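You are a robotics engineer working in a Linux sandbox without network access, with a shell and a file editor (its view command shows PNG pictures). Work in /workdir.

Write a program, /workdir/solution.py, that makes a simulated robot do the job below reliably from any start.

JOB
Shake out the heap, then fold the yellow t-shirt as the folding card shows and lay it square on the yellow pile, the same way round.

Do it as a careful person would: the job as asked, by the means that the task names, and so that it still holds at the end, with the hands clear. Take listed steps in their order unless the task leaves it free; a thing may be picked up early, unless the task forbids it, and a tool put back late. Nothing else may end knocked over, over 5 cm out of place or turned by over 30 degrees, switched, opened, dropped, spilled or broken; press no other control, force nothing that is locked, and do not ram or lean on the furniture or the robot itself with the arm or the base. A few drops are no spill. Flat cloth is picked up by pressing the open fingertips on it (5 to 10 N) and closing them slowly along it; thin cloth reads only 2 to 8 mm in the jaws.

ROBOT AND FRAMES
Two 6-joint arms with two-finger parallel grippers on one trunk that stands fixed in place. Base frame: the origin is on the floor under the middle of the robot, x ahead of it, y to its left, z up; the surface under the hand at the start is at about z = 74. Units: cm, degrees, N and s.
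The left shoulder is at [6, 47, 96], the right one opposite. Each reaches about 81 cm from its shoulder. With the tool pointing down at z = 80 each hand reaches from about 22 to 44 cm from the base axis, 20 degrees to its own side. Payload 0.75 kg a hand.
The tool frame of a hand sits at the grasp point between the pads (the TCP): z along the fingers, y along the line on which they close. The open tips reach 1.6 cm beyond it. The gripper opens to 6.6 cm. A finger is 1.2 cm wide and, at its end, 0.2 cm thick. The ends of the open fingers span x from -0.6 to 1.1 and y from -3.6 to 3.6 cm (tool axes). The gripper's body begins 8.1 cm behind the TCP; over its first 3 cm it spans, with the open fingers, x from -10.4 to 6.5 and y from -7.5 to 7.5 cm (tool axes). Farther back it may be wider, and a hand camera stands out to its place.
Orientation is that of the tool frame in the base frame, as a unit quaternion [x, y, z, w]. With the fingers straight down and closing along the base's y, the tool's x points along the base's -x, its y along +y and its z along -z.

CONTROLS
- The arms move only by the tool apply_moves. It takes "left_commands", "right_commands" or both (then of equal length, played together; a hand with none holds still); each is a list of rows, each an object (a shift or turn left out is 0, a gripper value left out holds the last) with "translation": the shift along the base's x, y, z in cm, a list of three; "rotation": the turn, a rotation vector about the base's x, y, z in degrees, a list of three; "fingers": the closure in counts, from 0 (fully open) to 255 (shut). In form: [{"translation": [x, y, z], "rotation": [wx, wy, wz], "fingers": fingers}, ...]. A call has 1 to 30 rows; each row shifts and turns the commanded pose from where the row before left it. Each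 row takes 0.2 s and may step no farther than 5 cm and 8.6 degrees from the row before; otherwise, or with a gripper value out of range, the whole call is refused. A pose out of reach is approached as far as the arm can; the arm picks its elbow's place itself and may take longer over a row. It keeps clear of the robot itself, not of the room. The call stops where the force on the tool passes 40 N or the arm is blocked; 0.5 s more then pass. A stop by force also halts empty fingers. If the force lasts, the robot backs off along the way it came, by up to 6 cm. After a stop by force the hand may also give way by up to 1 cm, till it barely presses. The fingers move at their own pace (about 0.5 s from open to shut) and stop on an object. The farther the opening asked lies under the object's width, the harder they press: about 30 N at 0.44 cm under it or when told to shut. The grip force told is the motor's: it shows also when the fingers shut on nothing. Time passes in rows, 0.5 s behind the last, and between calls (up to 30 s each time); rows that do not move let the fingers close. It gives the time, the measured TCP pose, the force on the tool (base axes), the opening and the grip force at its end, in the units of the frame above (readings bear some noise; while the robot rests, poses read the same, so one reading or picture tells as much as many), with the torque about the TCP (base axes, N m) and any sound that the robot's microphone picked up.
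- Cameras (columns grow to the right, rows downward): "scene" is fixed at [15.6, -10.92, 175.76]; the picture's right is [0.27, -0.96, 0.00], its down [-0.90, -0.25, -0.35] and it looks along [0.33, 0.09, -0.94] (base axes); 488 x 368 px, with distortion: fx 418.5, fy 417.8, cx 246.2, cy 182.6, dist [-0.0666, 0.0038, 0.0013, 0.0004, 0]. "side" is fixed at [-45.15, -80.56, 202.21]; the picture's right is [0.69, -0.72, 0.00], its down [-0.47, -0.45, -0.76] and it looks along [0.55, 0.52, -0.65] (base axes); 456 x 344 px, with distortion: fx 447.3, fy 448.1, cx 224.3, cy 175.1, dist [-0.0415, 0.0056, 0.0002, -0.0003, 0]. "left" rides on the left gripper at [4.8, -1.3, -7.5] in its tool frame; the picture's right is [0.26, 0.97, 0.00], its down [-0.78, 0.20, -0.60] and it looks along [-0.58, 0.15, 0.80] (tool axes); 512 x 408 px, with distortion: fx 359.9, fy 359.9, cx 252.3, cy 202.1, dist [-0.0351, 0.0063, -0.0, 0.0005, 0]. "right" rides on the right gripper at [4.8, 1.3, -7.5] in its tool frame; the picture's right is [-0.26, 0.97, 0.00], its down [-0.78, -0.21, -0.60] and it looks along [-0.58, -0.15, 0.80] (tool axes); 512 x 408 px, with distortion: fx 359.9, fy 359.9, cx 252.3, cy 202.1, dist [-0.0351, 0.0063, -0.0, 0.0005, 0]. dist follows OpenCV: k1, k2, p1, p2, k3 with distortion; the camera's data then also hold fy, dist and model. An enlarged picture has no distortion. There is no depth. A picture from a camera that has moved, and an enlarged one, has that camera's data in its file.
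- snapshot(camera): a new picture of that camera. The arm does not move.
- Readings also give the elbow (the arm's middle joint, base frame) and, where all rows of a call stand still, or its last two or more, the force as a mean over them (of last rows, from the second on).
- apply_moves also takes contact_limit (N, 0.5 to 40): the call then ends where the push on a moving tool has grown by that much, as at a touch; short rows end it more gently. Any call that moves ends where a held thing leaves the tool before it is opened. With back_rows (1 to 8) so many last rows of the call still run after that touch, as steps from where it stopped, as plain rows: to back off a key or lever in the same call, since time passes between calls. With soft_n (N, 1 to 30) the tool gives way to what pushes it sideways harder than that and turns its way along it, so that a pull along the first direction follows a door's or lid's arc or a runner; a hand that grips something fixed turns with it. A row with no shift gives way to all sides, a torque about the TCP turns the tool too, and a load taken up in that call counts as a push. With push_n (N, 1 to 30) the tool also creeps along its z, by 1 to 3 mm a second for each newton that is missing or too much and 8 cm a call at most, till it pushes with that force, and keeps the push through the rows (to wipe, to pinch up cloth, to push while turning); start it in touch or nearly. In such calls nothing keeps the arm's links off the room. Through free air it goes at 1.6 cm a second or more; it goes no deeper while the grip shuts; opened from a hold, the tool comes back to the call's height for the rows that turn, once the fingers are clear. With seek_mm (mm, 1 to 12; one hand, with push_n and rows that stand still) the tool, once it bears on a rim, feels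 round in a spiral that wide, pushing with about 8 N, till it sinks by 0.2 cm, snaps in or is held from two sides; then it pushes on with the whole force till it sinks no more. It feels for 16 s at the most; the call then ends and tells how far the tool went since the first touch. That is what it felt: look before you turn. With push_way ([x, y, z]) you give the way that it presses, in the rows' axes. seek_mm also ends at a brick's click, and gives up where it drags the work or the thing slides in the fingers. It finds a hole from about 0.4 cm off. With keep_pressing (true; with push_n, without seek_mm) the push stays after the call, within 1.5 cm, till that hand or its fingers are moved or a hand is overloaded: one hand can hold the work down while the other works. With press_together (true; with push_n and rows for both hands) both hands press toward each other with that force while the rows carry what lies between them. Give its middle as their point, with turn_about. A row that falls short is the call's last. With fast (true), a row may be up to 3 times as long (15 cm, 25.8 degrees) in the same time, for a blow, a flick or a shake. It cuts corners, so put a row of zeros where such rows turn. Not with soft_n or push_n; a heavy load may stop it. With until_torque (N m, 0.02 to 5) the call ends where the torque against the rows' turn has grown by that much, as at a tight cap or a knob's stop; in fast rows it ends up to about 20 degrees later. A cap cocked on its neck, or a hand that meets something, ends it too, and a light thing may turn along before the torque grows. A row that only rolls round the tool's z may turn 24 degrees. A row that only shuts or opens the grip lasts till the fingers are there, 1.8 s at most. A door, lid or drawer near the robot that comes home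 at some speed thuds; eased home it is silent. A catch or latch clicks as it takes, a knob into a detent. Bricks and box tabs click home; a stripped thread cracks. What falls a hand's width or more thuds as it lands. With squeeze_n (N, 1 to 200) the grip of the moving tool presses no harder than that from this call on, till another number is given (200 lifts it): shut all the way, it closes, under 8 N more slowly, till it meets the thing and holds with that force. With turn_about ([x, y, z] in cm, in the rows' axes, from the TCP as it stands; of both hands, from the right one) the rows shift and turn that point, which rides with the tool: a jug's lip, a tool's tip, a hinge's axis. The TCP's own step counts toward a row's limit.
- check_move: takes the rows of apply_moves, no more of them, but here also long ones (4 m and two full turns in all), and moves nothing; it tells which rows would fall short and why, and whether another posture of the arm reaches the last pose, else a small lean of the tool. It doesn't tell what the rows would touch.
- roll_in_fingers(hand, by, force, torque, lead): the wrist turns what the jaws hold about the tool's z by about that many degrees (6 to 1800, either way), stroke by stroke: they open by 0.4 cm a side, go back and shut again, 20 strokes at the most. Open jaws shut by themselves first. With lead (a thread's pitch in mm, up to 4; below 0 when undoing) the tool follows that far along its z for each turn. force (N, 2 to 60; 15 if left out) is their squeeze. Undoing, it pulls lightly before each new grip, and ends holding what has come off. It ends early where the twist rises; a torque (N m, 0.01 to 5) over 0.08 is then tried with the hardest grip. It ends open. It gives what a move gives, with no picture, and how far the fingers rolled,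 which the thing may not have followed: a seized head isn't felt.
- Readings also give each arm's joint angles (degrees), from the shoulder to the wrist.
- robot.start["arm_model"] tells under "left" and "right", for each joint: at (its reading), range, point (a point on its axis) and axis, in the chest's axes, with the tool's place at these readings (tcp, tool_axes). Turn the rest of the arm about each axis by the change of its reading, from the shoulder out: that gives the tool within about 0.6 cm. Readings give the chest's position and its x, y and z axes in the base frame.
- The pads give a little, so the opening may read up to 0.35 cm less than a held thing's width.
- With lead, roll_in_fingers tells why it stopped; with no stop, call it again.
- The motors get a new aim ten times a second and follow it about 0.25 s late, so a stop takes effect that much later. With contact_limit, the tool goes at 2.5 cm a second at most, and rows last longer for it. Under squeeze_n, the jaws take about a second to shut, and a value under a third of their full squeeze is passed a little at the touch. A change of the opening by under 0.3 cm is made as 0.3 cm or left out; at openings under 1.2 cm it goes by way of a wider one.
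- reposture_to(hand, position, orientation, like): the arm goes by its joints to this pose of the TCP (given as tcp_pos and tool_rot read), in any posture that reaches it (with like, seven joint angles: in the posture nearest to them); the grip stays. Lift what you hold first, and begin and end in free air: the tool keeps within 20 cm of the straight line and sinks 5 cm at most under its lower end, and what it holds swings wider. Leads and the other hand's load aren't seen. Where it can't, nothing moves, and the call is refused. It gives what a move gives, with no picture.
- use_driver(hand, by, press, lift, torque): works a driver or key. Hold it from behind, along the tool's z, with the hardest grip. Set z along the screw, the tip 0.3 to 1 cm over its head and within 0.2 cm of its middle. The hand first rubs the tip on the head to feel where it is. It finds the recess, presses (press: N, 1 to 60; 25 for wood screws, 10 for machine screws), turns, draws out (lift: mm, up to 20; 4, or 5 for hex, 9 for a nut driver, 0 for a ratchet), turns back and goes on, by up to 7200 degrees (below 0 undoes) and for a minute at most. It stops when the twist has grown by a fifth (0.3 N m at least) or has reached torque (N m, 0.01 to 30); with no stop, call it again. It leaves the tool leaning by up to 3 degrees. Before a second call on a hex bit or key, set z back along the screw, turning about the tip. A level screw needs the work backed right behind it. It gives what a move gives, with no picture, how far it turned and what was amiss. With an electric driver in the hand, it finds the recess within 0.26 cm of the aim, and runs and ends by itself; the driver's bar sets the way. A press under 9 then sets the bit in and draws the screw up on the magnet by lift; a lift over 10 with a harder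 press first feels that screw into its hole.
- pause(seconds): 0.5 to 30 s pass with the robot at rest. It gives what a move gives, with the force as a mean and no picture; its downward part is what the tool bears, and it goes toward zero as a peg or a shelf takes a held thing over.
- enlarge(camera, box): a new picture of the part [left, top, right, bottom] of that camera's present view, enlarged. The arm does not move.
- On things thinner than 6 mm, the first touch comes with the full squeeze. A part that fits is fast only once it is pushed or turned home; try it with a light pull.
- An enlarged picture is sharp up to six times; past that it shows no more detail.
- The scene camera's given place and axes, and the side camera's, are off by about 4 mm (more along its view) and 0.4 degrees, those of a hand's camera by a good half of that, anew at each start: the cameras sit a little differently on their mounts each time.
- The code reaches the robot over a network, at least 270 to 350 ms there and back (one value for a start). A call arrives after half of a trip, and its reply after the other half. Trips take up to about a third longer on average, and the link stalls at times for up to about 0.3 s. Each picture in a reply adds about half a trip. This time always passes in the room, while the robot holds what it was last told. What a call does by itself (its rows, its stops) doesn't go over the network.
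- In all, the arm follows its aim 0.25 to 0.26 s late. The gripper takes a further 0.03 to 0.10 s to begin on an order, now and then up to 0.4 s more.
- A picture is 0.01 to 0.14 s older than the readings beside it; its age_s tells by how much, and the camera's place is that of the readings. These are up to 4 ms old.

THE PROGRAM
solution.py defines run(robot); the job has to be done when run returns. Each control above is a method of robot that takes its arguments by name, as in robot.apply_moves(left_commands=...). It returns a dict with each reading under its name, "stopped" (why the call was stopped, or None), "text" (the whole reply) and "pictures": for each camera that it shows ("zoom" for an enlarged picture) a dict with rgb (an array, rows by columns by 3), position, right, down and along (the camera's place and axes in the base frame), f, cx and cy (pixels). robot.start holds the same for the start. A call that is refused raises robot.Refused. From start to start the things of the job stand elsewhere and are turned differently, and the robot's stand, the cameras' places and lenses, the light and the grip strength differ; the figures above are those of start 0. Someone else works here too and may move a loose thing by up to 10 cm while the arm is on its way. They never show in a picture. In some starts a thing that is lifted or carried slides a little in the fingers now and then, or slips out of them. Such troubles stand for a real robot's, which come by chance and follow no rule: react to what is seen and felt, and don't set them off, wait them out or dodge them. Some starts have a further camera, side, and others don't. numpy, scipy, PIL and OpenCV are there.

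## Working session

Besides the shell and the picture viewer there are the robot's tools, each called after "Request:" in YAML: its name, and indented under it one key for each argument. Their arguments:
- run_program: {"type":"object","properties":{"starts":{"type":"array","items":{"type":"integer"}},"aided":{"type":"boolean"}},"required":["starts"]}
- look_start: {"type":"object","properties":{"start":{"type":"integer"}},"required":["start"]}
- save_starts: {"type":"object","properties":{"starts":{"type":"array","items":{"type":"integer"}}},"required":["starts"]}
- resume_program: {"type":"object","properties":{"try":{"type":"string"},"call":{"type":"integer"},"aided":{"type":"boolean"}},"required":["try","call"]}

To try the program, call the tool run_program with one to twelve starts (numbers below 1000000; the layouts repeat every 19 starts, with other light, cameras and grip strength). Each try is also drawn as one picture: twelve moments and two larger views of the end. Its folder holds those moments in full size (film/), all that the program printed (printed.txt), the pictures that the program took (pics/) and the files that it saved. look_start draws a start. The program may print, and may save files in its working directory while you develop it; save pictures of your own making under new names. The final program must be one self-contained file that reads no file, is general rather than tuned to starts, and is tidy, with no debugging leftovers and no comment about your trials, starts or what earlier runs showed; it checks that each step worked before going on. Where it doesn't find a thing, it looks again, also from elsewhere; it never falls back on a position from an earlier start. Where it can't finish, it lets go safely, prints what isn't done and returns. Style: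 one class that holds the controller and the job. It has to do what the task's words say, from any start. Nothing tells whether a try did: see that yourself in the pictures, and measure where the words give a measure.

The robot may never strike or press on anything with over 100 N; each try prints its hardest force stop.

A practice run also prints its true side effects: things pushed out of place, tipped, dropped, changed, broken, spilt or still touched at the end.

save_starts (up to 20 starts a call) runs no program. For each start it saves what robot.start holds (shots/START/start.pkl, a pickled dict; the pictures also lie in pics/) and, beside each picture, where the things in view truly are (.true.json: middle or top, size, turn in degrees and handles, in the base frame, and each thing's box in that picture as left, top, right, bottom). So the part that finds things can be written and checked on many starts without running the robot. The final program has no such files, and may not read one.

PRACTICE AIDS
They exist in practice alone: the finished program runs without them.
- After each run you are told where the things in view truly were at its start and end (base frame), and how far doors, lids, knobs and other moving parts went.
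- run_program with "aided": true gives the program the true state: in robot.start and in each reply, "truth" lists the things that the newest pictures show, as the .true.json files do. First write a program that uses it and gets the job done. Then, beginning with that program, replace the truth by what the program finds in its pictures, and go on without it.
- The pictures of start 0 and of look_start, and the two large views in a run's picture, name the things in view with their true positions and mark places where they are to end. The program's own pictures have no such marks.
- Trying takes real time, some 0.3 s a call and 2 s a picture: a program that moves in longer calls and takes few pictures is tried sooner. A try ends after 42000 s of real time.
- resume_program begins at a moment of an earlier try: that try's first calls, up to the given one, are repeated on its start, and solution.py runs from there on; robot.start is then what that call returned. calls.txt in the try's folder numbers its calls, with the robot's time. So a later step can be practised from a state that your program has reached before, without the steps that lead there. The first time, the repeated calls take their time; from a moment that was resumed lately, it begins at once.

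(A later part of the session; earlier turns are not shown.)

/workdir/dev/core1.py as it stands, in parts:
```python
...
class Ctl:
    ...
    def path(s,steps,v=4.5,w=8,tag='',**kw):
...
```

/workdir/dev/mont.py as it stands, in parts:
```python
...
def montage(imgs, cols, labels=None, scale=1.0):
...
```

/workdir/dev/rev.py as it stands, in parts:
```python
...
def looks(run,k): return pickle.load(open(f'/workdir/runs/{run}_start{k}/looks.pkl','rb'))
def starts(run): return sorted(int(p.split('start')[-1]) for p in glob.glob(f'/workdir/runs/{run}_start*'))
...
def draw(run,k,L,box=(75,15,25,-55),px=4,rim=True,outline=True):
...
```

View /workdir/tmp/a.png

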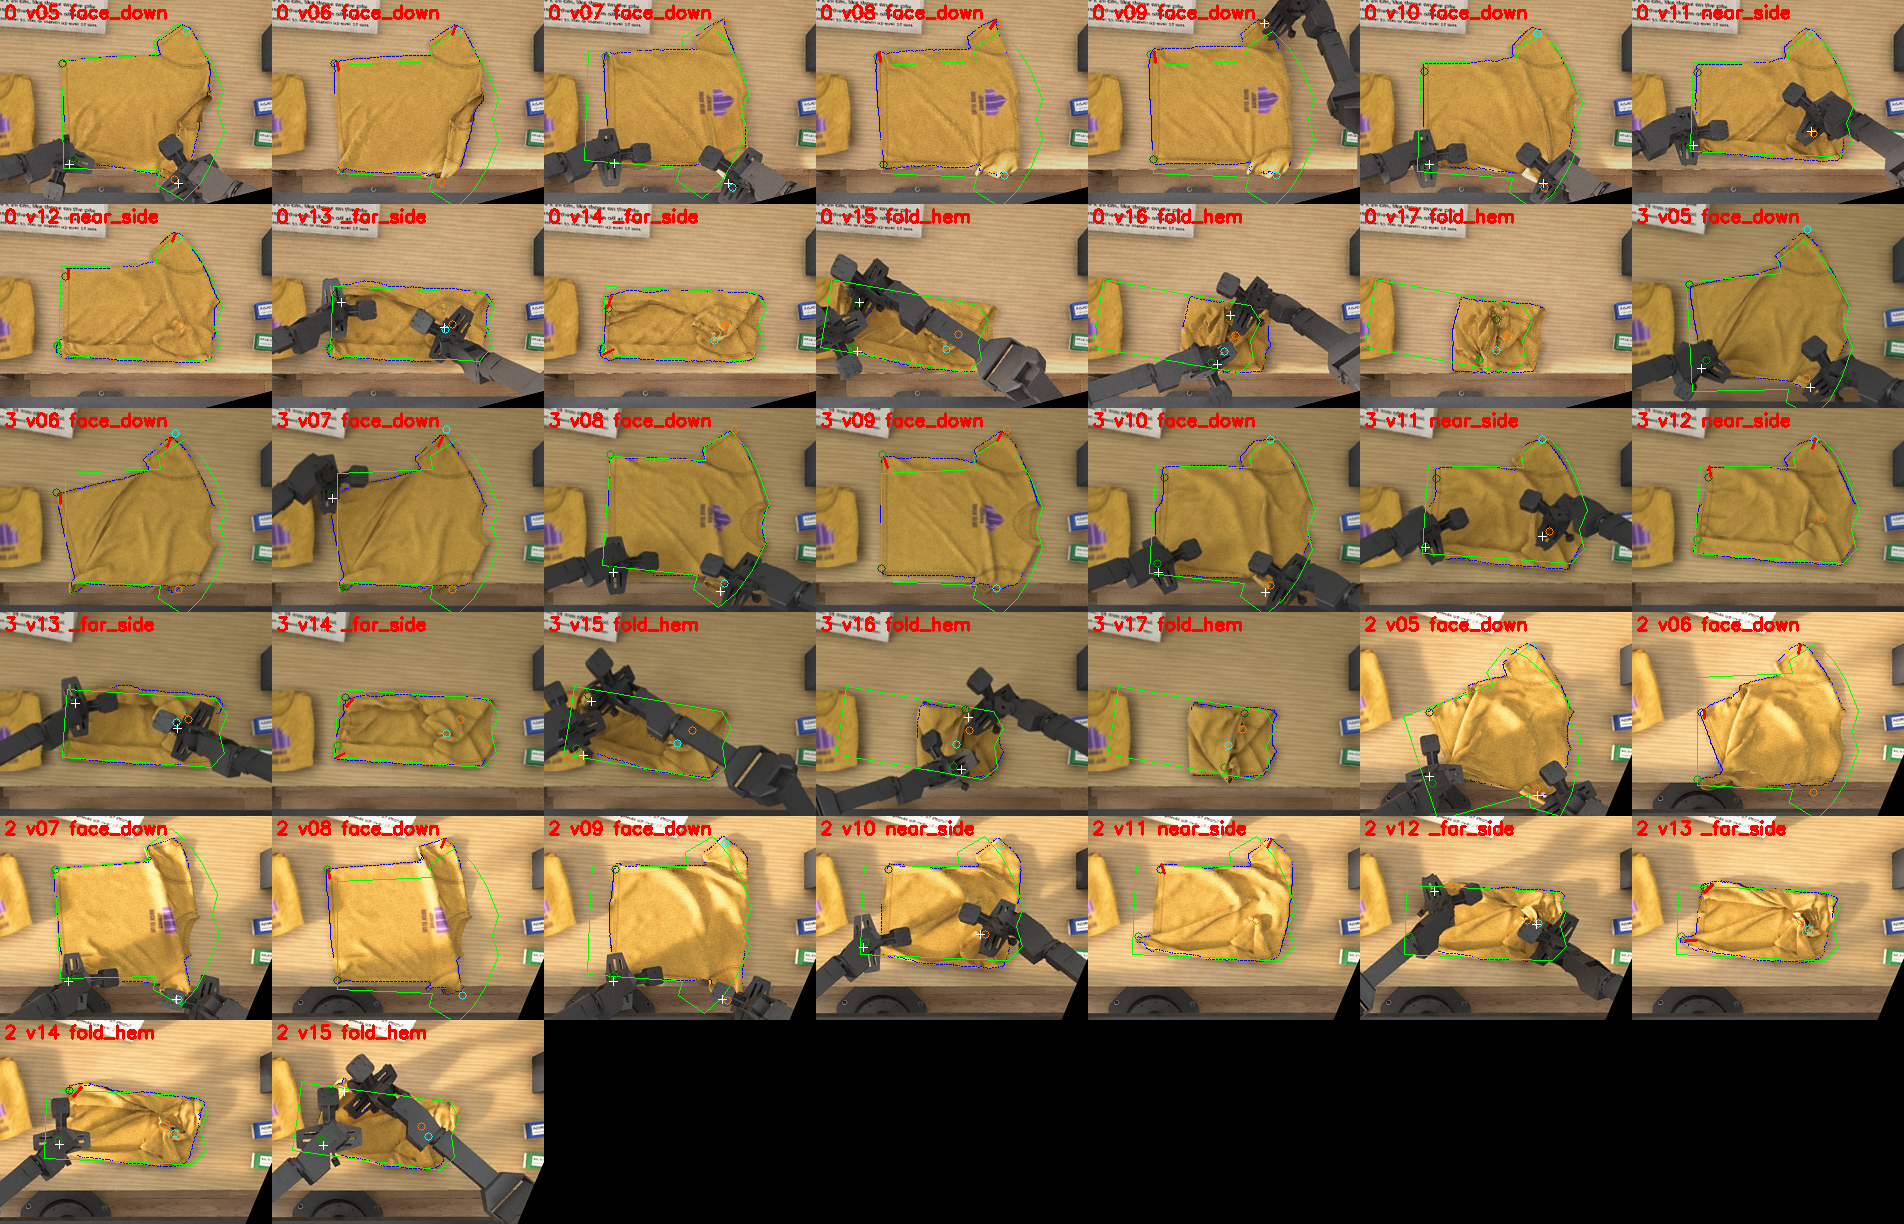

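```bash
cd /workdir && cat dev/mont.py && ls runs/013_start3/ | head -80 && sed -n '/== fold_near_side/,$p' runs/013_start3/log.txt | cut -c1-330
```

```text
import cv2, numpy as np, sys
def montage(imgs, cols, labels=None, scale=1.0):
    h=max(i.shape[0] for i in imgs); w=max(i.shape[1] for i in imgs)
    rows=(len(imgs)+cols-1)//cols
    M=np.zeros((rows*h,cols*w,3),np.uint8)
    for k,i in enumerate(imgs):
        r,c=divmod(k,cols)
        M[r*h:r*h+i.shape[0],c*w:c*w+i.shape[1]]=i
        if labels: cv2.putText(M,str(labels[k]),(c*w+4,r*h+18),0,0.6,(0,0,255),2)
    if scale!=1: M=cv2.resize(M,None,fx=scale,fy=scale,interpolation=cv2.INTER_AREA)
    return M
if __name__=='__main__':
    out=sys.argv[1]; cols=int(sys.argv[2]); scale=float(sys.argv[3]); fs=sys.argv[4:]
    cv2.imwrite(out,montage([cv2.imread(f) for f in fs],cols,[f.split('/')[-1][:-4] for f in fs],scale))
calls.txt
film
film.png
log.txt
looks.pkl
pics
printed.txt
solution.py
state_fold_far_side_102.pkl
state_fold_hem_113.pkl
state_fold_near_side_93.pkl
state_lay_flat_67.pkl
state_lay_flat_82.pkl
state_lay_flat_90.pkl
state_return_pile_145.pkl
state_stack_126.pkl
v01_survey.png
v02_take_loose_corner.png
v03_hang_and_trail.png
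v04_hang_and_drape.png
v05_lay_face_down.png
v06_lay_face_down.png
v07_lay_face_down.png
v08_lay_face_down.png
v09_lay_face_down.png
v10_lay_face_down.png
v11_fold_near_side.png
v12_fold_near_side.png
v13_fold_far_side.png
v14_fold_far_side.png
v15_fold_hem.png
v16_fold_hem.png
v17_fold_hem.png
v18_slide_pile.png
v19_return_pile.png
v20_slide_pile.png
v21_slide_pile.png
v22_slide_pile.png
v23_slide_pile.png
v24_slide_pile.png
v25_slide_pile.png
z_down_scene.pkl
z_down_scene.png
z_down_side.pkl
z_down_side.png
z_end_scene.pkl
z_end_scene.png
z_end_side.pkl
z_end_side.png
z_far111_scene.pkl
z_far111_scene.png
z_far111_side.pkl
z_far111_side.png
z_hang_scene.pkl
z_hang_scene.png
z_hang_side.pkl
z_hang_side.png
z_hem124_scene.pkl
z_hem124_scene.png
z_hem124_side.pkl
z_hem124_side.png
z_near100_scene.pkl
z_near100_scene.png
z_near100_side.pkl
z_near100_side.png
z_stack143_scene.pkl
z_stack143_scene.png
z_stack143_side.pkl
z_stack143_side.png
== fold_near_side call 93 wall 3596 t 189.7
[94] fold_near_side 9r wall 3650 t 192.9  
     l [34.3, 5.8, 75.9, -1.6, 0.1, -69.6] err [-0.5, 0.4, 0.1] F [-1.7, 2.0, 1.1] w 0.17 q [55, 46, 0, 75, -1, 60, -14]
     r [37.4, -28.6, 76.3, -1.6, 0.2, 63.6] err [-0.7, -0.1, 0.5] F [-1.6, -0.7, 0.2] w 0.24 q [30, 25, 0, 114, -1, 40, -32]
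  look v11_fold_near_side 95 T [[34.3, 5.9, 74.7], [54.5, 2.5, 74.2], [66.0, -28.5, 74.1], [38.8, -30.6, 75.1]] neck [42.6, -39.7, 74.2] open 0.75 top 77.4 pile [39.6, 23.0, 1.5]
  edge -1 [11.2, 11.9] {'left': [-8.1, -34.2], 'right': [-2.8, -0.1]}
[96] fold_near_side 2r wall 3683 t 194.7  
     l [37.2, 5.5, 75.9, -1.8, 0.1, -69.4] err [-0.5, 0.3, 0.1] F [-3.1, 3.0, 1.4] w 0.17 q [53, 50, 0, 67, -1, 64, -16]
     r [40.3, -28.8, 76.3, -1.4, 0.4, 63.8] err [-0.6, -0.2, 0.5] F [-2.5, -1.5, 1.2] w 0.24 q [28, 28, 0, 108, -1, 42, -35]
[97] fold_near_side 5r push wall 3724 t 196.7  
     l [37.8, 5.1, 74.6, -1.8, 0.1, -69.6] err [-0.6, 0.2, -0.6] F [-1.7, 2.2, -0.4] w 3.98 q [52, 52, 0, 65, -1, 64, -17]
     r [41.0, -28.5, 74.8, -1.3, 0.4, 64.0] err [-0.5, -0.0, -0.1] F [-1.3, -1.1, 1.6] w 4.05 q [28, 31, 0, 106, -1, 41, -35]
[98] fold_near_side 6r wall 3883 t 203.6  
     l [37.7, 5.3, 80.2, -2.8, 1.2, -69.5] err [-0.6, 0.4, -0.8] F [0.0, 0.0, -1.4] w 3.47 q [52, 48, 0, 62, -2, 73, -17]
     r [40.8, -28.6, 80.7, -2.7, 0.0, 63.9] err [-0.7, -0.2, -0.4] F [-1.5, 0.1, -1.1] w 3.54 q [28, 24, 0, 105, -1, 52, -35]
[99] fold_near_side 7r wall 3885 t 206.1  
     l [20.2, 62.0, 104.8, 0.4, -1.2, 46.9] err [0.2, 0.0, 0.8] F [-1.3, -0.6, -2.0] w 3.47 q [-44, -28, 0, 116, -2, 92, 2]
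     r [19.8, -65.5, 104.6, 0.1, 0.9, -52.9] err [-0.2, 0.4, 0.6] F [-1.9, 1.1, -0.4] w 3.54 q [-50, -23, 0, 113, -2, 89, 2]
  look v12_fold_near_side 100 T [[36.4, 5.8, 74.6], [54.6, 2.5, 74.2], [66.0, -28.5, 74.1], [42.6, -30.5, 74.7]] neck [42.6, -39.8, 74.2] open 0.73 top 77.3 pile [39.6, 22.9, 1.0]
  edge -1 [10.3, 10.9] {}
== fold_far_side call 102 wall 3888 t 206.1
  edge -1 [10.3, 10.9] {}
  pinch {'left': [56.4, 2.2, 74.0, 7.3, -45.4, -80.8], 'right': [64.6, -28.4, 74.0, 9.2, 30.6, 73.3]} 3.0
[103] fold_far_side 13r wall 3894 t 211.3  
     l [56.2, 2.3, 76.5, 6.0, -46.3, -80.8] err [-0.1, 0.2, 0.7] F [0.5, -0.9, 0.2] w 2.99 q [32, 65, 0, 47, 48, 48, -76]
     r [64.2, -28.6, 76.1, 7.4, 31.2, 73.2] err [-0.3, -0.2, 0.3] F [1.5, 0.1, 1.6] w 3.03 q [9, 61, 0, 50, 32, 59, -79]
[104] fold_far_side 5r push wall 3934 t 213.5  
     l [56.3, 2.0, 73.9, 7.1, -47.6, -80.7] err [-0.3, 0.1, -0.3] F [-4.7, 2.3, 6.1] w 0.2 q [32, 68, 0, 47, 53, 45, -81]
     r [64.5, -28.4, 74.0, 7.4, 31.5, 73.0] err [-0.3, -0.2, -0.6] F [-6.8, -1.2, 6.3] w 0.31 q [9, 64, 0, 48, 32, 58, -79]
[105] fold_far_side 11r wall 4004 t 216.6  
     l [48.2, 3.1, 75.8, 27.5, -2.0, -81.2] err [-0.3, 0.6, -0.2] F [-3.0, 4.1, 0.3] w 0.2 q [53, 56, 0, 60, -31, 48, -10]
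     r [41.0, -27.0, 79.3, 29.1, -1.3, 73.1] err [0.0, -0.1, 0.8] F [1.0, 0.2, 0.9] w 0.31 q [40, 19, 0, 126, -61, 20, 22]
  look v13_fold_far_side 106 T [[36.3, 5.8, 74.6], [52.4, 3.3, 75.0], [42.7, -26.7, 78.5], [43.4, -30.3, 74.6]] neck [43.8, -39.6, 74.3] open 0.55 top 80.2 pile [39.6, 22.9, 1.0]
  edge 1 [11.9, 11.2] {'left': [6.0, -32.4], 'right': [0.7, -1.9]}
[107] fold_far_side 2r wall 4036 t 218.3  
     l [45.4, 3.3, 75.0, 27.7, -1.3, -81.4] err [-0.1, 0.6, -1.0] F [2.7, -4.0, 0.2] w 0.2 q [56, 53, 0, 68, -34, 46, -4]
     r [38.2, -27.0, 78.7, 28.4, -1.6, 73.6] err [-0.2, -0.4, 0.2] F [2.5, 1.6, -1.2] w 0.31 q [43, 17, 0, 130, -64, 20, 28]
[108] fold_far_side 1r wall 4061 t 219.4  
     l [45.3, 3.3, 75.4, 27.2, -0.6, -81.0] err [-0.3, 1.1, -1.6] F [-0.7, 0.1, -1.0] w 0.2 q [56, 53, 0, 66, -33, 47, -5]
     r [38.2, -27.1, 78.7, 28.4, -1.7, 73.6] err [-0.4, -0.7, 0.3] F [0.4, -2.2, 0.8] w 0.31 q [43, 17, 0, 131, -64, 20, 29]
[109] fold_far_side 6r wall 4115 t 221.6  
     l [45.3, 3.0, 82.1, 27.3, -0.6, -81.1] err [-0.3, 0.9, -1.9] F [-0.1, -0.4, -1.5] w 3.5 q [56, 47, 0, 65, -30, 54, -10]
     r [37.9, -27.0, 84.9, 27.7, -2.1, 73.9] err [-0.7, -0.7, -0.4] F [-0.9, -0.5, -1.7] w 3.5 q [44, 7, 0, 129, -44, 29, 5]
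[110] fold_far_side 9r wall 4117 t 224.3  
     l [19.8, 61.3, 104.6, 0.7, -1.1, 46.9] err [-0.2, -0.7, 0.6] F [-0.9, 0.1, -2.0] w 3.5 q [-44, -29, 0, 117, -2, 92, 3]
     r [20.0, -65.9, 104.4, 0.5, 0.9, -52.9] err [0.1, 0.1, 0.4] F [-1.3, 0.3, -1.4] w 3.5 q [-51, -22, 0, 113, -2, 88, 2]
  look v14_fold_far_side 111 T [[35.9, 5.8, 74.6], [50.0, 3.6, 75.1], [39.5, -26.3, 77.3], [43.4, -30.3, 74.5]] neck [43.8, -39.6, 74.3] open 0.5 top 78.2 pile [39.6, 22.9, 1.5]
  edge 1 [8.5, 10.1] {}
== fold_hem call 113 wall 4120 t 224.3
  ends [-34.3, 11.0]
  pinch {'left': [33.0, 5.0, 74.0, 0.0, 0.0, 22.8], 'right': [48.4, 2.4, 74.0, 15.7, 18.1, 49.1]} 2.8
[114] fold_hem 11r wall 4128 t 229.2  
     l [33.0, 5.0, 77.1, 0.8, -0.1, 22.8] err [0.0, -0.1, 0.8] F [0.6, 0.0, -0.2] w 2.82 q [58, 43, 0, 77, -4, 59, 82]
     r [48.3, 1.7, 76.5, 14.7, 18.0, 49.2] err [-0.1, -0.6, 0.2] F [-0.7, 0.5, 0.7] w 2.79 q [49, 58, 0, 53, -1, 43, 1]
[115] fold_hem 5r push wall 4270 t 235.8  
     l [32.9, 4.9, 74.1, 0.8, -0.5, 23.1] err [-0.0, -0.2, -0.5] F [-1.4, 2.8, 8.2] w 0.2 q [58, 46, 0, 78, -3, 55, 82]
     r [48.6, 2.6, 74.8, 15.5, 19.1, 49.2] err [0.1, -0.4, -0.4] F [-3.3, -4.4, 6.8] w 0.2 q [50, 61, 0, 50, -1, 41, 1]
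[116] fold_hem 7r wall 4301 t 238.0  
     l [33.1, 13.6, 87.2, 0.3, 0.4, 22.8] err [-0.4, -0.5, -0.6] F [0.6, -2.0, 0.1] w 0.2 q [51, 22, 0, 93, -3, 65, 75]
     r [48.8, 11.1, 85.5, 28.4, 37.2, 49.8] err [-0.4, -0.9, -3.0] F [-0.6, -0.8, -0.6] w 0.2 q [54, 56, 0, 50, -3, 25, 7]
  look v15_fold_hem 117 T [[34.9, 15.7, 85.1], [50.7, 12.0, 86.4], [36.6, -14.0, 77.2], [40.4, -18.5, 74.5]] neck [40.1, -27.9, 74.2] open 0.47 top 88.1 pile [39.6, 22.9, 1.5]
  follow [40.1, -28.8, -93.7] [37.3, -16.8, -99.6] expected 15.0
[118] fold_hem 13r wall 4359 t 242.2  
     l [28.7, -17.6, 77.4, 12.4, -31.2, 23.4] err [-0.0, 0.4, -0.6] F [-0.7, 2.6, 0.6] w 0.2 q [71, 61, 0, 49, -4, 36, 97]
     r [44.1, -19.6, 77.4, 13.9, 18.6, 49.7] err [-0.4, -0.2, -0.6] F [2.3, 1.6, -1.5] w 0.2 q [32, 29, 0, 109, 21, 20, -36]
  look v16_fold_hem 119 T [[29.7, -15.3, 78.1], [46.6, -18.8, 78.0], [36.3, -16.2, 77.0], [40.4, -20.0, 74.5]] neck [40.8, -29.3, 74.2] open 0.29 top 80.1 pile [39.6, 22.9, 1.5]
[120] fold_hem 1r wall 4387 t 243.7  
     l [28.7, -17.8, 77.1, 12.5, -31.7, 23.3] err [0.0, 0.5, -0.9] F [-1.0, 4.0, 1.5] w 0.2 q [71, 61, 0, 49, -4, 36, 97]
     r [44.0, -19.8, 77.4, 13.9, 18.6, 49.7] err [-0.5, -0.1, -0.6] F [2.1, 2.5, -2.1] w 0.2 q [32, 29, 0, 110, 22, 20, -36]
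[121] fold_hem 1r wall 4406 t 244.8  
     l [28.7, -18.0, 77.2, 12.7, -32.4, 23.4] err [0.0, 0.7, -1.7] F [-0.3, 2.7, -0.1] w 0.2 q [71, 61, 0, 49, -4, 35, 97]
     r [44.0, -20.1, 77.6, 13.2, 18.2, 49.8] err [-1.1, -0.6, -1.0] F [-0.9, 0.0, -1.4] w 0.2 q [32, 28, 0, 109, 21, 21, -36]
[122] fold_hem 6r wall 4442 t 247.2  
     l [28.6, -18.1, 82.8, 12.8, -32.7, 23.6] err [-0.1, 0.6, -3.2] F [0.8, -1.7, -0.8] w 3.5 q [71, 56, 0, 49, -4, 40, 97]
     r [44.2, -20.0, 84.6, 13.0, 18.1, 49.9] err [-0.8, -0.5, -1.1] F [-0.3, 0.3, -1.9] w 3.5 q [32, 20, 0, 107, 13, 32, -28]
[123] fold_hem 9r wall 4449 t 250.2  
     l [19.7, 61.0, 104.2, 0.3, -0.9, 46.9] err [-0.3, -0.9, 0.2] F [0.3, -0.7, -1.8] w 3.5 q [-43, -30, 0, 118, -2, 92, 4]
     r [20.0, -65.9, 104.6, 0.3, 0.8, -53.0] err [0.0, 0.0, 0.6] F [-1.1, 1.7, -1.1] w 3.5 q [-51, -22, 0, 112, -2, 88, 2]
  look v17_fold_hem 124 T [[29.3, -15.0, 77.7], [45.4, -21.0, 77.5], [35.9, -16.2, 77.2], [40.5, -20.2, 74.5]] neck [40.9, -29.5, 74.2] open 0.3 top 80.1 pile [39.6, 22.9, 1.5]
  ends [-12.4, 13.4]
== stack call 126 wall 4451 t 250.2
== slide_pile call 126 wall 4451 t 250.2
  push [271.5, 3.5, -8.0, 24.0] left [44.4, 36.7, 75.1, 0.3, -12.0, 91.5]
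[127] slide_pile 8r wall 4453 t 254.5  
     l [43.9, 36.5, 76.4, 0.9, -10.8, 92.0] err [-0.4, -0.2, 0.3] F [0.2, 1.0, 0.8] w 6.6 q [11, 28, 0, 110, 14, 41, 93]
[128] slide_pile 8r wall 4458 t 257.0  
     l [45.5, 31.9, 74.8, -1.2, -10.7, 83.8] err [-0.6, -0.4, -0.0] F [-0.5, 0.1, 0.7] w 6.6 q [16, 34, 0, 101, 13, 44, 91]
[129] slide_pile 6r wall 4459 t 259.0  
     l [19.8, 61.0, 104.1, 0.2, -1.5, 47.5] err [-0.2, -1.0, 0.1] F [0.3, 0.3, -1.3] w 6.6 q [-43, -29, 0, 118, -2, 92, 4]
  look v18_slide_pile 130 T [[29.3, -15.0, 77.7], [45.4, -21.0, 77.5], [35.9, -16.2, 77.2], [40.5, -20.2, 74.5]] neck [40.9, -29.5, 74.2] open 0.3 top 80.1 pile [39.8, 18.7, -8.0]
  ends [-12.4, 13.4]
  pinch {'left': [28.4, -7.6, 74.0, 12.0, -0.8, -3.7], 'right': [46.4, -7.4, 74.0, 0.0, 0.0, 27.8]} 3.5
[131] stack 11r wall 4470 t 263.1  
     l [27.9, -7.2, 76.4, 12.5, -1.5, -4.2] err [-0.5, 0.3, -0.4] F [-1.1, 4.5, -0.1] w 3.5 q [72, 58, 0, 50, -15, 66, 73]
     r [45.9, -8.2, 76.6, -0.8, 0.0, 27.9] err [-0.4, -0.8, -0.2] F [-3.7, -3.3, 0.7] w 3.5 q [45, 56, 0, 53, -2, 69, 18]
[132] stack 5r push wall 4612 t 269.7  
     l [28.5, -8.2, 74.4, 13.8, -3.7, -4.1] err [-0.5, -0.4, -1.9] F [-1.3, 1.2, 7.8] w 0.31 q [72, 61, 0, 49, -16, 62, 75]
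     r [46.8, -7.3, 74.6, 1.3, 1.9, 27.9] err [-0.1, -0.6, -1.5] F [-1.7, -2.0, 7.0] w 0.71 q [45, 58, 0, 52, -2, 65, 18]
[133] stack 30r wall 4722 t 276.6  
     l [52.6, 24.2, 107.6, 15.4, 0.2, -83.8] err [-3.3, -2.2, -0.3] F [-4.4, 1.5, -3.0] w 0.27 q [30, 27, 0, 47, -10, 92, -56]
     r [53.4, 6.2, 107.6, 51.0, 36.0, -52.6] err [0.1, -2.7, -0.3] F [0.3, -1.1, 0.4] w 0.65 q [53, 39, 0, 50, -30, 31, 123]
[134] stack 2r wall 4736 t 277.8  
     l [55.4, 25.9, 107.7, 17.7, -2.9, -92.1] err [-0.5, -0.5, -0.2] F [-4.3, 2.4, -2.6] w 0.27 q [26, 29, 0, 45, -8, 89, -68]
     r [53.7, 8.1, 106.8, 56.2, 38.7, -60.7] err [0.1, -0.5, -1.1] F [-2.3, -3.7, -0.7] w 0.65 q [55, 42, 0, 49, -42, 25, 144]
[135] stack 1r wall 4747 t 278.8  
     l [55.9, 26.2, 107.9, 18.3, -3.5, -92.1] err [-0.6, -0.7, -0.2] F [-3.6, 0.9, -1.7] w 0.27 q [25, 29, 0, 44, -7, 89, -68]
     r [53.9, 8.5, 107.9, 58.9, 40.7, -61.6] err [0.3, -0.5, -1.1] F [-1.3, -1.6, -0.3] w 0.65 q [55, 42, 0, 49, -48, 23, 150]
  T hang {'name': 'yellow t-shirt', 'centre': [55.3, 16.8, 96.9], 'corners': [[48.6, 6.7, 94.8], [55.9, 6.9, 107.4], [61.6, 25.4, 82.7], [56.0, 30.3, 93.9]], 'top_z': 109.6, 'own_corners': [[56.2, 28.6, 93.9], [49.4, 6.1, 94.4], [55.4, 14.4, 93.6], [55.2, 22.1, 83.8]], 'lies_open': 0.13, 'neck': [54.9, 11.9, 80.0]}
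[138] stack 19r wall 4839 t 284.5  
     l [28.8, 29.7, 81.4, 28.4, -4.8, -91.9] err [-0.1, -0.4, 1.0] F [1.5, -0.4, 1.1] w 0.27 q [50, 0, 0, 150, -73, 19, 26]
     r [27.2, 11.6, 80.7, 35.1, 6.1, -60.9] err [0.7, -0.8, 0.3] F [0.4, -4.0, 3.0] w 0.61 q [82, 58, 0, 50, -40, 62, 159]
  T down {'name': 'yellow t-shirt', 'centre': [37.7, 18.2, 79.3], 'corners': [[24.2, 10.7, 79.2], [49.4, 5.0, 76.1], [54.6, 28.0, 77.3], [29.5, 30.3, 80.7]], 'top_z': 83.4, 'own_corners': [[41.1, 30.5, 74.9], [32.3, 8.5, 77.4], [40.8, 15.4, 78.5], [54.0, 22.9, 77.9]], 'lies_open': 0.38, 'neck': [52.4, 10.2, 75.7]}
[141] stack 1r wall 4881 t 286.4  
     l [28.7, 30.0, 80.3, 27.3, -4.5, -92.5] err [-0.4, -0.5, 0.9] F [0.1, -1.0, 1.6] w 0.27 q [49, 2, 0, 150, -77, 18, 29]
     r [27.2, 11.6, 80.7, 35.2, 6.0, -61.1] err [1.4, -1.7, 0.6] F [1.7, -4.5, 1.6] w 0.61 q [82, 58, 0, 50, -40, 62, 159]
[142] stack 6r wall 5006 t 293.4  
     l [28.3, 30.7, 86.5, 27.5, -4.1, -92.3] err [-0.8, 0.1, 0.1] F [-0.8, -0.3, -1.7] w 3.47 q [49, -13, 0, 148, -42, 28, -8]
     r [26.6, 11.5, 85.2, 34.8, 5.8, -60.1] err [0.8, -1.8, -1.8] F [0.3, 0.4, -1.1] w 3.5 q [82, 54, 0, 49, -39, 66, 155]
[143] stack 10r wall 5017 t 296.5  
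     l [19.6, 61.1, 104.3, 0.6, -1.1, 45.9] err [-0.4, -0.8, 0.3] F [-1.3, -0.1, -1.7] w 3.47 q [-44, -30, 0, 118, -2, 92, 2]
     r [20.3, -66.6, 104.6, 0.1, -1.1, -53.2] err [0.4, -0.7, 0.6] F [-0.2, 0.9, -1.9] w 3.5 q [-50, -22, 0, 112, -3, 87, 3]
  T {'name': 'yellow t-shirt', 'centre': [37.8, 18.3, 79.1], 'corners': [[24.3, 11.1, 76.5], [49.5, 5.2, 75.9], [54.2, 28.8, 76.6], [28.7, 30.3, 79.2]], 'top_z': 83.7, 'own_corners': [[41.1, 30.7, 74.8], [32.3, 8.5, 77.5], [40.9, 15.4, 78.5], [54.0, 22.9, 77.9]], 'lies_open': 0.38, 'neck': [52.5, 10.2, 75.7]}
== return_pile call 145 wall 5019 t 296.5
  look v19_return_pile 146 T [[41.1, 30.7, 74.8], [32.3, 8.5, 77.5], [40.9, 15.4, 78.5], [54.0, 22.9, 77.9]] neck [52.5, 10.2, 75.7] open 0.38 top 83.7 pile [39.8, 18.7, -8.0]
== slide_pile call 146 wall 5021 t 296.5
  push [82.0, 3.5, 8.0, -4.0] left [43.1, 4.5, 75.1, 0.6, 4.0, -98.0]
[147] slide_pile 12r wall 5025 t 301.4  
     l [42.3, 4.5, 76.5, 0.7, 1.8, -98.1] err [-0.7, -0.1, 0.4] F [0.1, 0.0, 1.1] w 6.56 q [50, 58, 0, 48, -5, 74, -46]
[148] slide_pile 8r wall 5052 t 303.9  
     l [44.7, 9.2, 74.7, -2.3, 4.3, -90.1] err [-0.6, 0.6, -0.0] F [-4.0, 4.1, 0.8] w 6.56 q [45, 59, 0, 51, -4, 75, -44]
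[149] slide_pile 9r wall 5065 t 306.5  
     l [19.7, 61.0, 104.1, 0.3, -0.9, 46.9] err [-0.3, -0.9, 0.1] F [-0.8, -0.8, -1.3] w 6.56 q [-43, -30, 0, 119, -2, 92, 4]
  look v20_slide_pile 150 T [[39.5, 32.9, 74.5], [33.6, 11.0, 77.5], [41.1, 19.0, 78.5], [53.0, 28.4, 78.0]] neck [53.5, 15.4, 75.8] open 0.37 top 83.7 pile [39.8, 18.7, -8.0]
  push [82.0, 3.5, 8.0, -4.0] left [43.1, 4.5, 75.1, 0.6, 4.0, -98.0]
[151] slide_pile 12r wall 5068 t 310.5  
     l [42.6, 4.7, 76.2, 0.4, 2.2, -97.9] err [-0.5, 0.1, 0.1] F [-2.0, 1.9, 1.5] w 6.56 q [50, 59, 0, 47, -5, 75, -47]
[152] slide_pile 8r wall 5082 t 312.9  
     l [44.6, 9.1, 74.8, -2.4, 4.2, -90.0] err [-0.7, 0.5, -0.1] F [-2.4, 5.0, 1.3] w 6.56 q [45, 59, 0, 51, -4, 75, -43]
[153] slide_pile 9r wall 5088 t 315.6  
     l [19.7, 61.3, 104.4, 0.4, -0.9, 47.0] err [-0.3, -0.6, 0.4] F [-1.0, -1.4, -1.8] w 6.56 q [-44, -29, 0, 118, -2, 92, 3]
  look v21_slide_pile 154 T [[39.4, 33.1, 74.5], [33.9, 11.1, 77.5], [41.2, 19.2, 78.5], [53.0, 28.9, 78.0]] neck [53.6, 15.9, 75.8] open 0.37 top 83.7 pile [39.8, 18.7, -8.0]
  push [82.0, 3.5, 8.0, -4.0] left [43.1, 4.5, 75.1, 0.6, 4.0, -98.0]
[155] slide_pile 12r wall 5093 t 319.6  
     l [42.8, 4.6, 76.3, 0.6, 1.9, -97.8] err [-0.2, 0.0, 0.2] F [-0.3, 0.4, 1.1] w 6.56 q [50, 59, 0, 47, -5, 75, -47]
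[156] slide_pile 8r wall 5107 t 322.0  
     l [44.7, 9.0, 74.8, -2.5, 4.1, -90.2] err [-0.6, 0.4, -0.1] F [-3.8, 4.4, 0.2] w 6.56 q [45, 59, 0, 50, -4, 75, -44]
[157] slide_pile 9r wall 5113 t 324.7  
     l [19.5, 61.6, 104.0, 0.4, -0.8, 46.9] err [-0.5, -0.3, -0.0] F [-1.0, -0.2, -1.9] w 6.56 q [-45, -29, 0, 118, -2, 91, 2]
  look v22_slide_pile 158 T [[39.4, 33.1, 74.5], [33.9, 11.1, 77.5], [41.2, 19.2, 78.5], [53.0, 28.9, 78.0]] neck [53.7, 15.9, 75.8] open 0.37 top 83.7 pile [39.8, 18.7, -8.0]
  push [82.0, 3.5, 8.0, -4.0] left [43.1, 4.5, 75.1, 0.6, 4.0, -98.0]
[159] slide_pile 12r wall 5117 t 328.6  
     l [42.6, 4.3, 76.5, 0.7, 1.7, -98.1] err [-0.5, -0.3, 0.4] F [1.1, -0.7, 0.3] w 6.56 q [50, 59, 0, 47, -5, 75, -47]
[160] slide_pile 8r wall 5130 t 331.1  
     l [44.7, 9.0, 74.6, -2.3, 4.1, -90.0] err [-0.6, 0.4, -0.1] F [-2.8, 3.1, 1.2] w 6.56 q [45, 59, 0, 50, -4, 75, -44]
[161] slide_pile 9r wall 5136 t 333.8  
     l [19.5, 61.4, 104.9, 0.4, -1.0, 47.0] err [-0.5, -0.5, 0.9] F [-1.2, -0.7, -1.3] w 6.56 q [-44, -29, 0, 117, -2, 93, 2]
  look v23_slide_pile 162 T [[39.4, 33.1, 74.5], [33.9, 11.1, 77.5], [41.2, 19.2, 78.5], [53.0, 28.9, 78.0]] neck [53.7, 15.9, 75.8] open 0.37 top 83.7 pile [39.8, 18.7, -8.0]
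  push [82.0, 3.5, 8.0, -4.0] left [43.1, 4.5, 75.1, 0.6, 4.0, -98.0]
[163] slide_pile 12r wall 5140 t 337.8  
     l [42.8, 4.4, 76.4, 0.5, 2.0, -98.0] err [-0.3, -0.1, 0.3] F [0.9, -0.7, 1.4] w 6.56 q [50, 60, 0, 46, -5, 75, -47]
[164] slide_pile 8r wall 5153 t 340.2  
     l [44.6, 9.0, 74.6, -2.4, 4.4, -89.6] err [-0.6, 0.4, -0.2] F [-3.1, 3.3, 1.2] w 6.56 q [45, 60, 0, 50, -4, 75, -43]
[165] slide_pile 9r wall 5159 t 342.9  
     l [19.5, 60.9, 104.6, 0.4, -1.2, 47.0] err [-0.5, -1.0, 0.6] F [-1.0, -0.2, -0.9] w 6.56 q [-44, -30, 0, 118, -2, 93, 4]
  look v24_slide_pile 166 T [[39.4, 33.1, 74.5], [33.9, 11.1, 77.5], [41.2, 19.2, 78.5], [53.0, 28.9, 78.0]] neck [53.7, 15.9, 75.8] open 0.37 top 83.7 pile [39.8, 18.7, -8.0]
  push [82.0, 3.5, 8.0, -4.0] left [43.1, 4.5, 75.1, 0.6, 4.0, -98.0]
[167] slide_pile 12r wall 5163 t 346.9  
     l [42.6, 4.6, 76.2, 0.3, 2.0, -97.8] err [-0.5, 0.1, 0.1] F [-0.4, 1.6, 0.7] w 6.56 q [50, 59, 0, 47, -5, 75, -47]
[168] slide_pile 8r wall 5175 t 349.3  
     l [44.8, 9.1, 74.8, -2.4, 4.0, -89.7] err [-0.4, 0.5, -0.1] F [-3.4, 3.5, 1.0] w 6.56 q [45, 59, 0, 50, -4, 75, -43]
[169] slide_pile 9r wall 5182 t 352.0  
     l [20.0, 61.1, 104.3, 0.3, -0.9, 47.0] err [0.1, -0.8, 0.3] F [-1.3, -0.9, -1.4] w 6.56 q [-43, -29, 0, 118, -2, 92, 4]
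  look v25_slide_pile 170 T [[39.3, 33.2, 74.5], [34.0, 11.1, 77.5], [41.3, 19.4, 78.5], [52.9, 29.1, 77.9]] neck [53.7, 16.1, 75.7] open 0.37 top 83.7 pile [39.8, 18.7, -8.0]
  T {'name': 'yellow t-shirt', 'centre': [37.8, 21.7, 79.0], 'corners': [[26.8, 32.1, 79.1], [25.7, 12.4, 76.3], [51.5, 10.7, 75.7], [52.1, 34.8, 76.5]], 'top_z': 83.7, 'own_corners': [[39.3, 33.2, 74.5], [34.0, 11.1, 77.5], [41.3, 19.4, 78.5], [52.9, 29.1, 77.9]], 'lies_open': 0.37, 'neck': [53.7, 16.1, 75.7]}
== end call 172 wall 5184 t 352.0
```

```bash
cd /workdir && cat > tmp/r2.py <<'E'
import sys; sys.path.insert(0,'/workdir/dev')
from rev import *
run=sys.argv[1]; cam=sys.argv[2]; tags=sys.argv[3].split(','); ks=[int(a) for a in sys.argv[4:]] or starts(run)
S=int(os.environ.get('S',380)); ims=[];lab=[]
for k in ks:
    for t in tags:
        fs=sorted(glob.glob(f'runs/{run}_start{k}/z_{t}*_{cam}.png'),key=os.path.getmtime)
        if fs:
            im=cv2.imread(fs[-1]); f=S/max(im.shape[:2]); ims.append(cv2.resize(im,None,fx=f,fy=f,interpolation=cv2.INTER_AREA)); lab.append(f'{k} {t}')
        elif len(tags)>1: ims.append(np.zeros((9,9,3),np.uint8)); lab.append('')
cv2.imwrite('tmp/a.png',montage(ims,int(os.environ.get('COLS',len(tags))),lab,1)); print(len(ims))
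E
python tmp/r2.py 013 scene far,hem,hang,down,stack 0 3 15 8
```

```text
20
```

View /workdir/tmp/a.png

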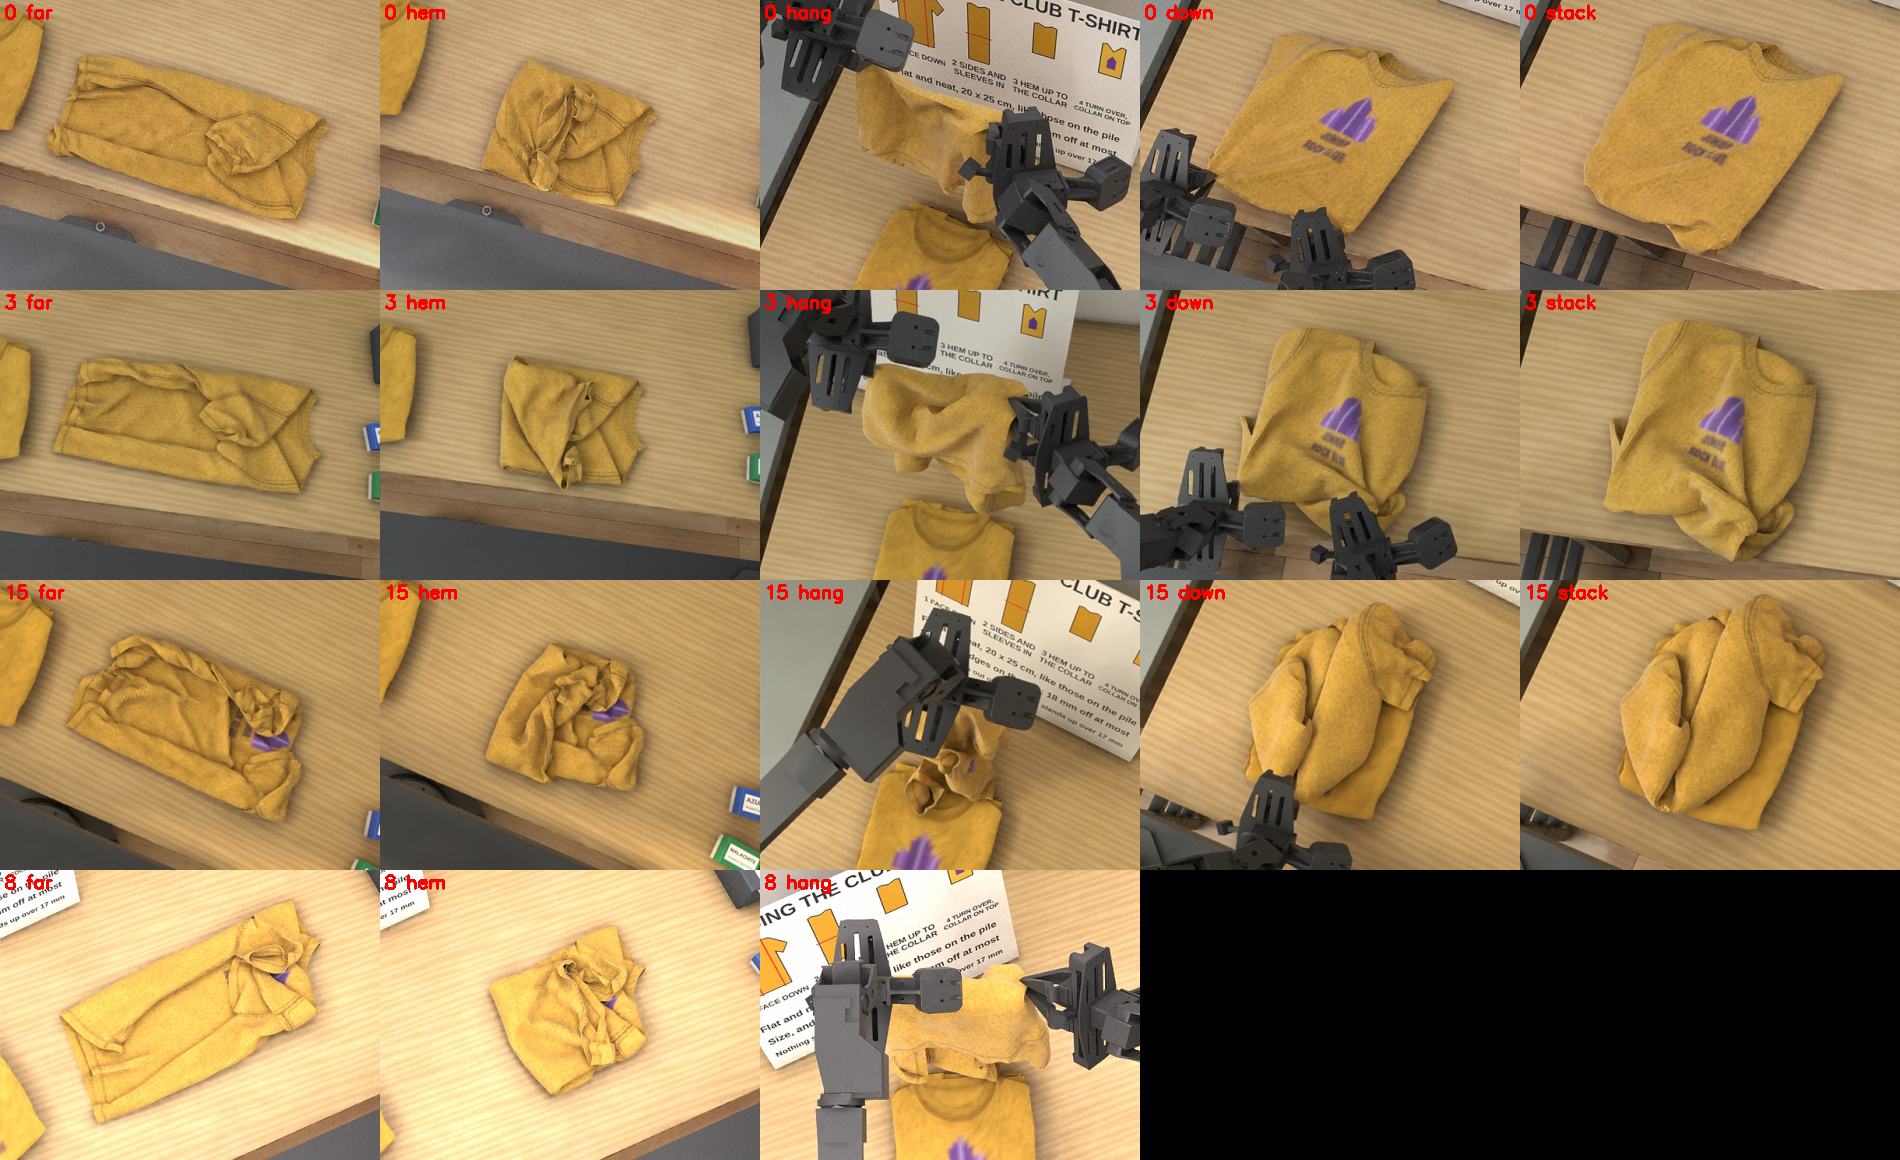

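```bash
cd /workdir && cat > tmp/r3.py <<'E'
import sys; sys.path.insert(0,'/workdir/dev')
from rev import *
run=sys.argv[1]; ims=[];lab=[]
for k in [int(a) for a in sys.argv[2:]] or starts(run):
    Ls=[L for L in looks(run,k) if 'lay_face' in L['name'] and len(L['held'])==2][:4]
    for L in Ls: ims.append(draw(run,k,L,box=(72,18,18,-52),px=3.4,outline=False)); lab.append(f"{k} {L['name'][:3]} {L['T']['lies_open']}")
    for _ in range(4-len(Ls)): ims.append(np.zeros((9,9,3),np.uint8)); lab.append('')
cv2.imwrite('tmp/a.png',montage(ims,8,lab,1))
E
python tmp/r3.py 013; for s in 0 1 2 3 5 6 8 9 11 15 17 26; do echo -n "$s "; head -1 runs/013_start$s/log.txt | cut -c9-70; grep -E '^  (gap|open)' runs/013_start$s/log.txt | cut -c1-48 | sed 's/{.*//; s/\[.*//' | tr '\n' ' '; echo; done
```

```text
0 {'UNWIND': -135, 'SLANT': 0, 'DRAG': 3, 'SLACK': 1.5, 'NEAR': 
  gap 32    open True area 1340 flat 0.66    gap 33.6    open True area 1304 flat 0.69    gap 33.2    open True area 1324 flat 0.84  
1 {'UNWIND': -90, 'SLANT': 6, 'DRAG': 3, 'SLACK': 1.5, 'NEAR': (
  gap 32    open True area 1207 flat 0.4    gap 19.9    open False area 919 flat -1    gap 32    open False area 1312 flat -1    gap 32    open True area 1022 flat 0.26    gap 29.4    open True area 1213 flat 0.42  
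2 {'UNWIND': 90, 'SLANT': 0, 'DRAG': 3, 'SLACK': 3, 'NEAR': (0, 
  gap 32    open True area 1197 flat 0.4    gap 31.7    open True area 1362 flat 0.65    gap 32.2    open True area 1365 flat 0.63  
3 {'UNWIND': -135, 'SLANT': 6, 'DRAG': 3, 'SLACK': 3, 'NEAR': (0
  gap 32    open True area 1285 flat 0.69    gap 31.6    open True area 1408 flat 0.99    gap 31.8    open True area 1309 flat 0.71  
5 {'UNWIND': -90, 'SLANT': 0, 'DRAG': 3, 'SLACK': 4.5, 'NEAR': (
  gap 32    open True area 1085 flat 0.52    gap 24.4    open True area 1070 flat 0.66    gap 28.5    open True area 1035 flat 0.64  
6 {'UNWIND': 90, 'SLANT': 6, 'DRAG': 3, 'SLACK': 4.5, 'NEAR': (0
  gap 32    open True area 1303 flat 0.6    gap 30.0    open True area 1212 flat 0.45    gap 27.7    open True area 1057 flat 0.51  
8 {'UNWIND': -135, 'SLANT': 0, 'DRAG': 7, 'SLACK': 1.5, 'NEAR': 
  gap 32    open True area 1317 flat 0.65    gap 33.0    open True area 1206 flat 0.39  
9 {'UNWIND': -90, 'SLANT': 6, 'DRAG': 7, 'SLACK': 1.5, 'NEAR': (
  gap 32    open True area 1397 flat 0.76    gap 32.6    open True area 1440 flat 1.0  
11 {'UNWIND': 90, 'SLANT': 0, 'DRAG': 7, 'SLACK': 3, 'NEAR': (0, 
  gap 32    open True area 1306 flat 0.56    gap 31.8    open True area 1391 flat 0.64    gap 31.6    open True area 1264 flat 0.51  
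15 {'UNWIND': -135, 'SLANT': 6, 'DRAG': 7, 'SLACK': 3, 'NEAR': (0
  gap 32    open True area 1151 flat 0.45    gap 23.0    open False area 1028 flat -1    gap 32    open True area 1301 flat 0.64    gap 26.2    open True area 982 flat 0.46  
17 {'UNWIND': -90, 'SLANT': 0, 'DRAG': 7, 'SLACK': 4.5, 'NEAR': (
  gap 32    open True area 1126 flat 0.64    gap 29.3    open True area 1238 flat 0.5    gap 30.1    open True area 1093 flat 0.58  
26 {'UNWIND': 90, 'SLANT': 6, 'DRAG': 7, 'SLACK': 4.5, 'NEAR': (0
  gap 32    open True area 1420 flat 0.86    gap 30.6    open True area 1241 flat 0.4  
```

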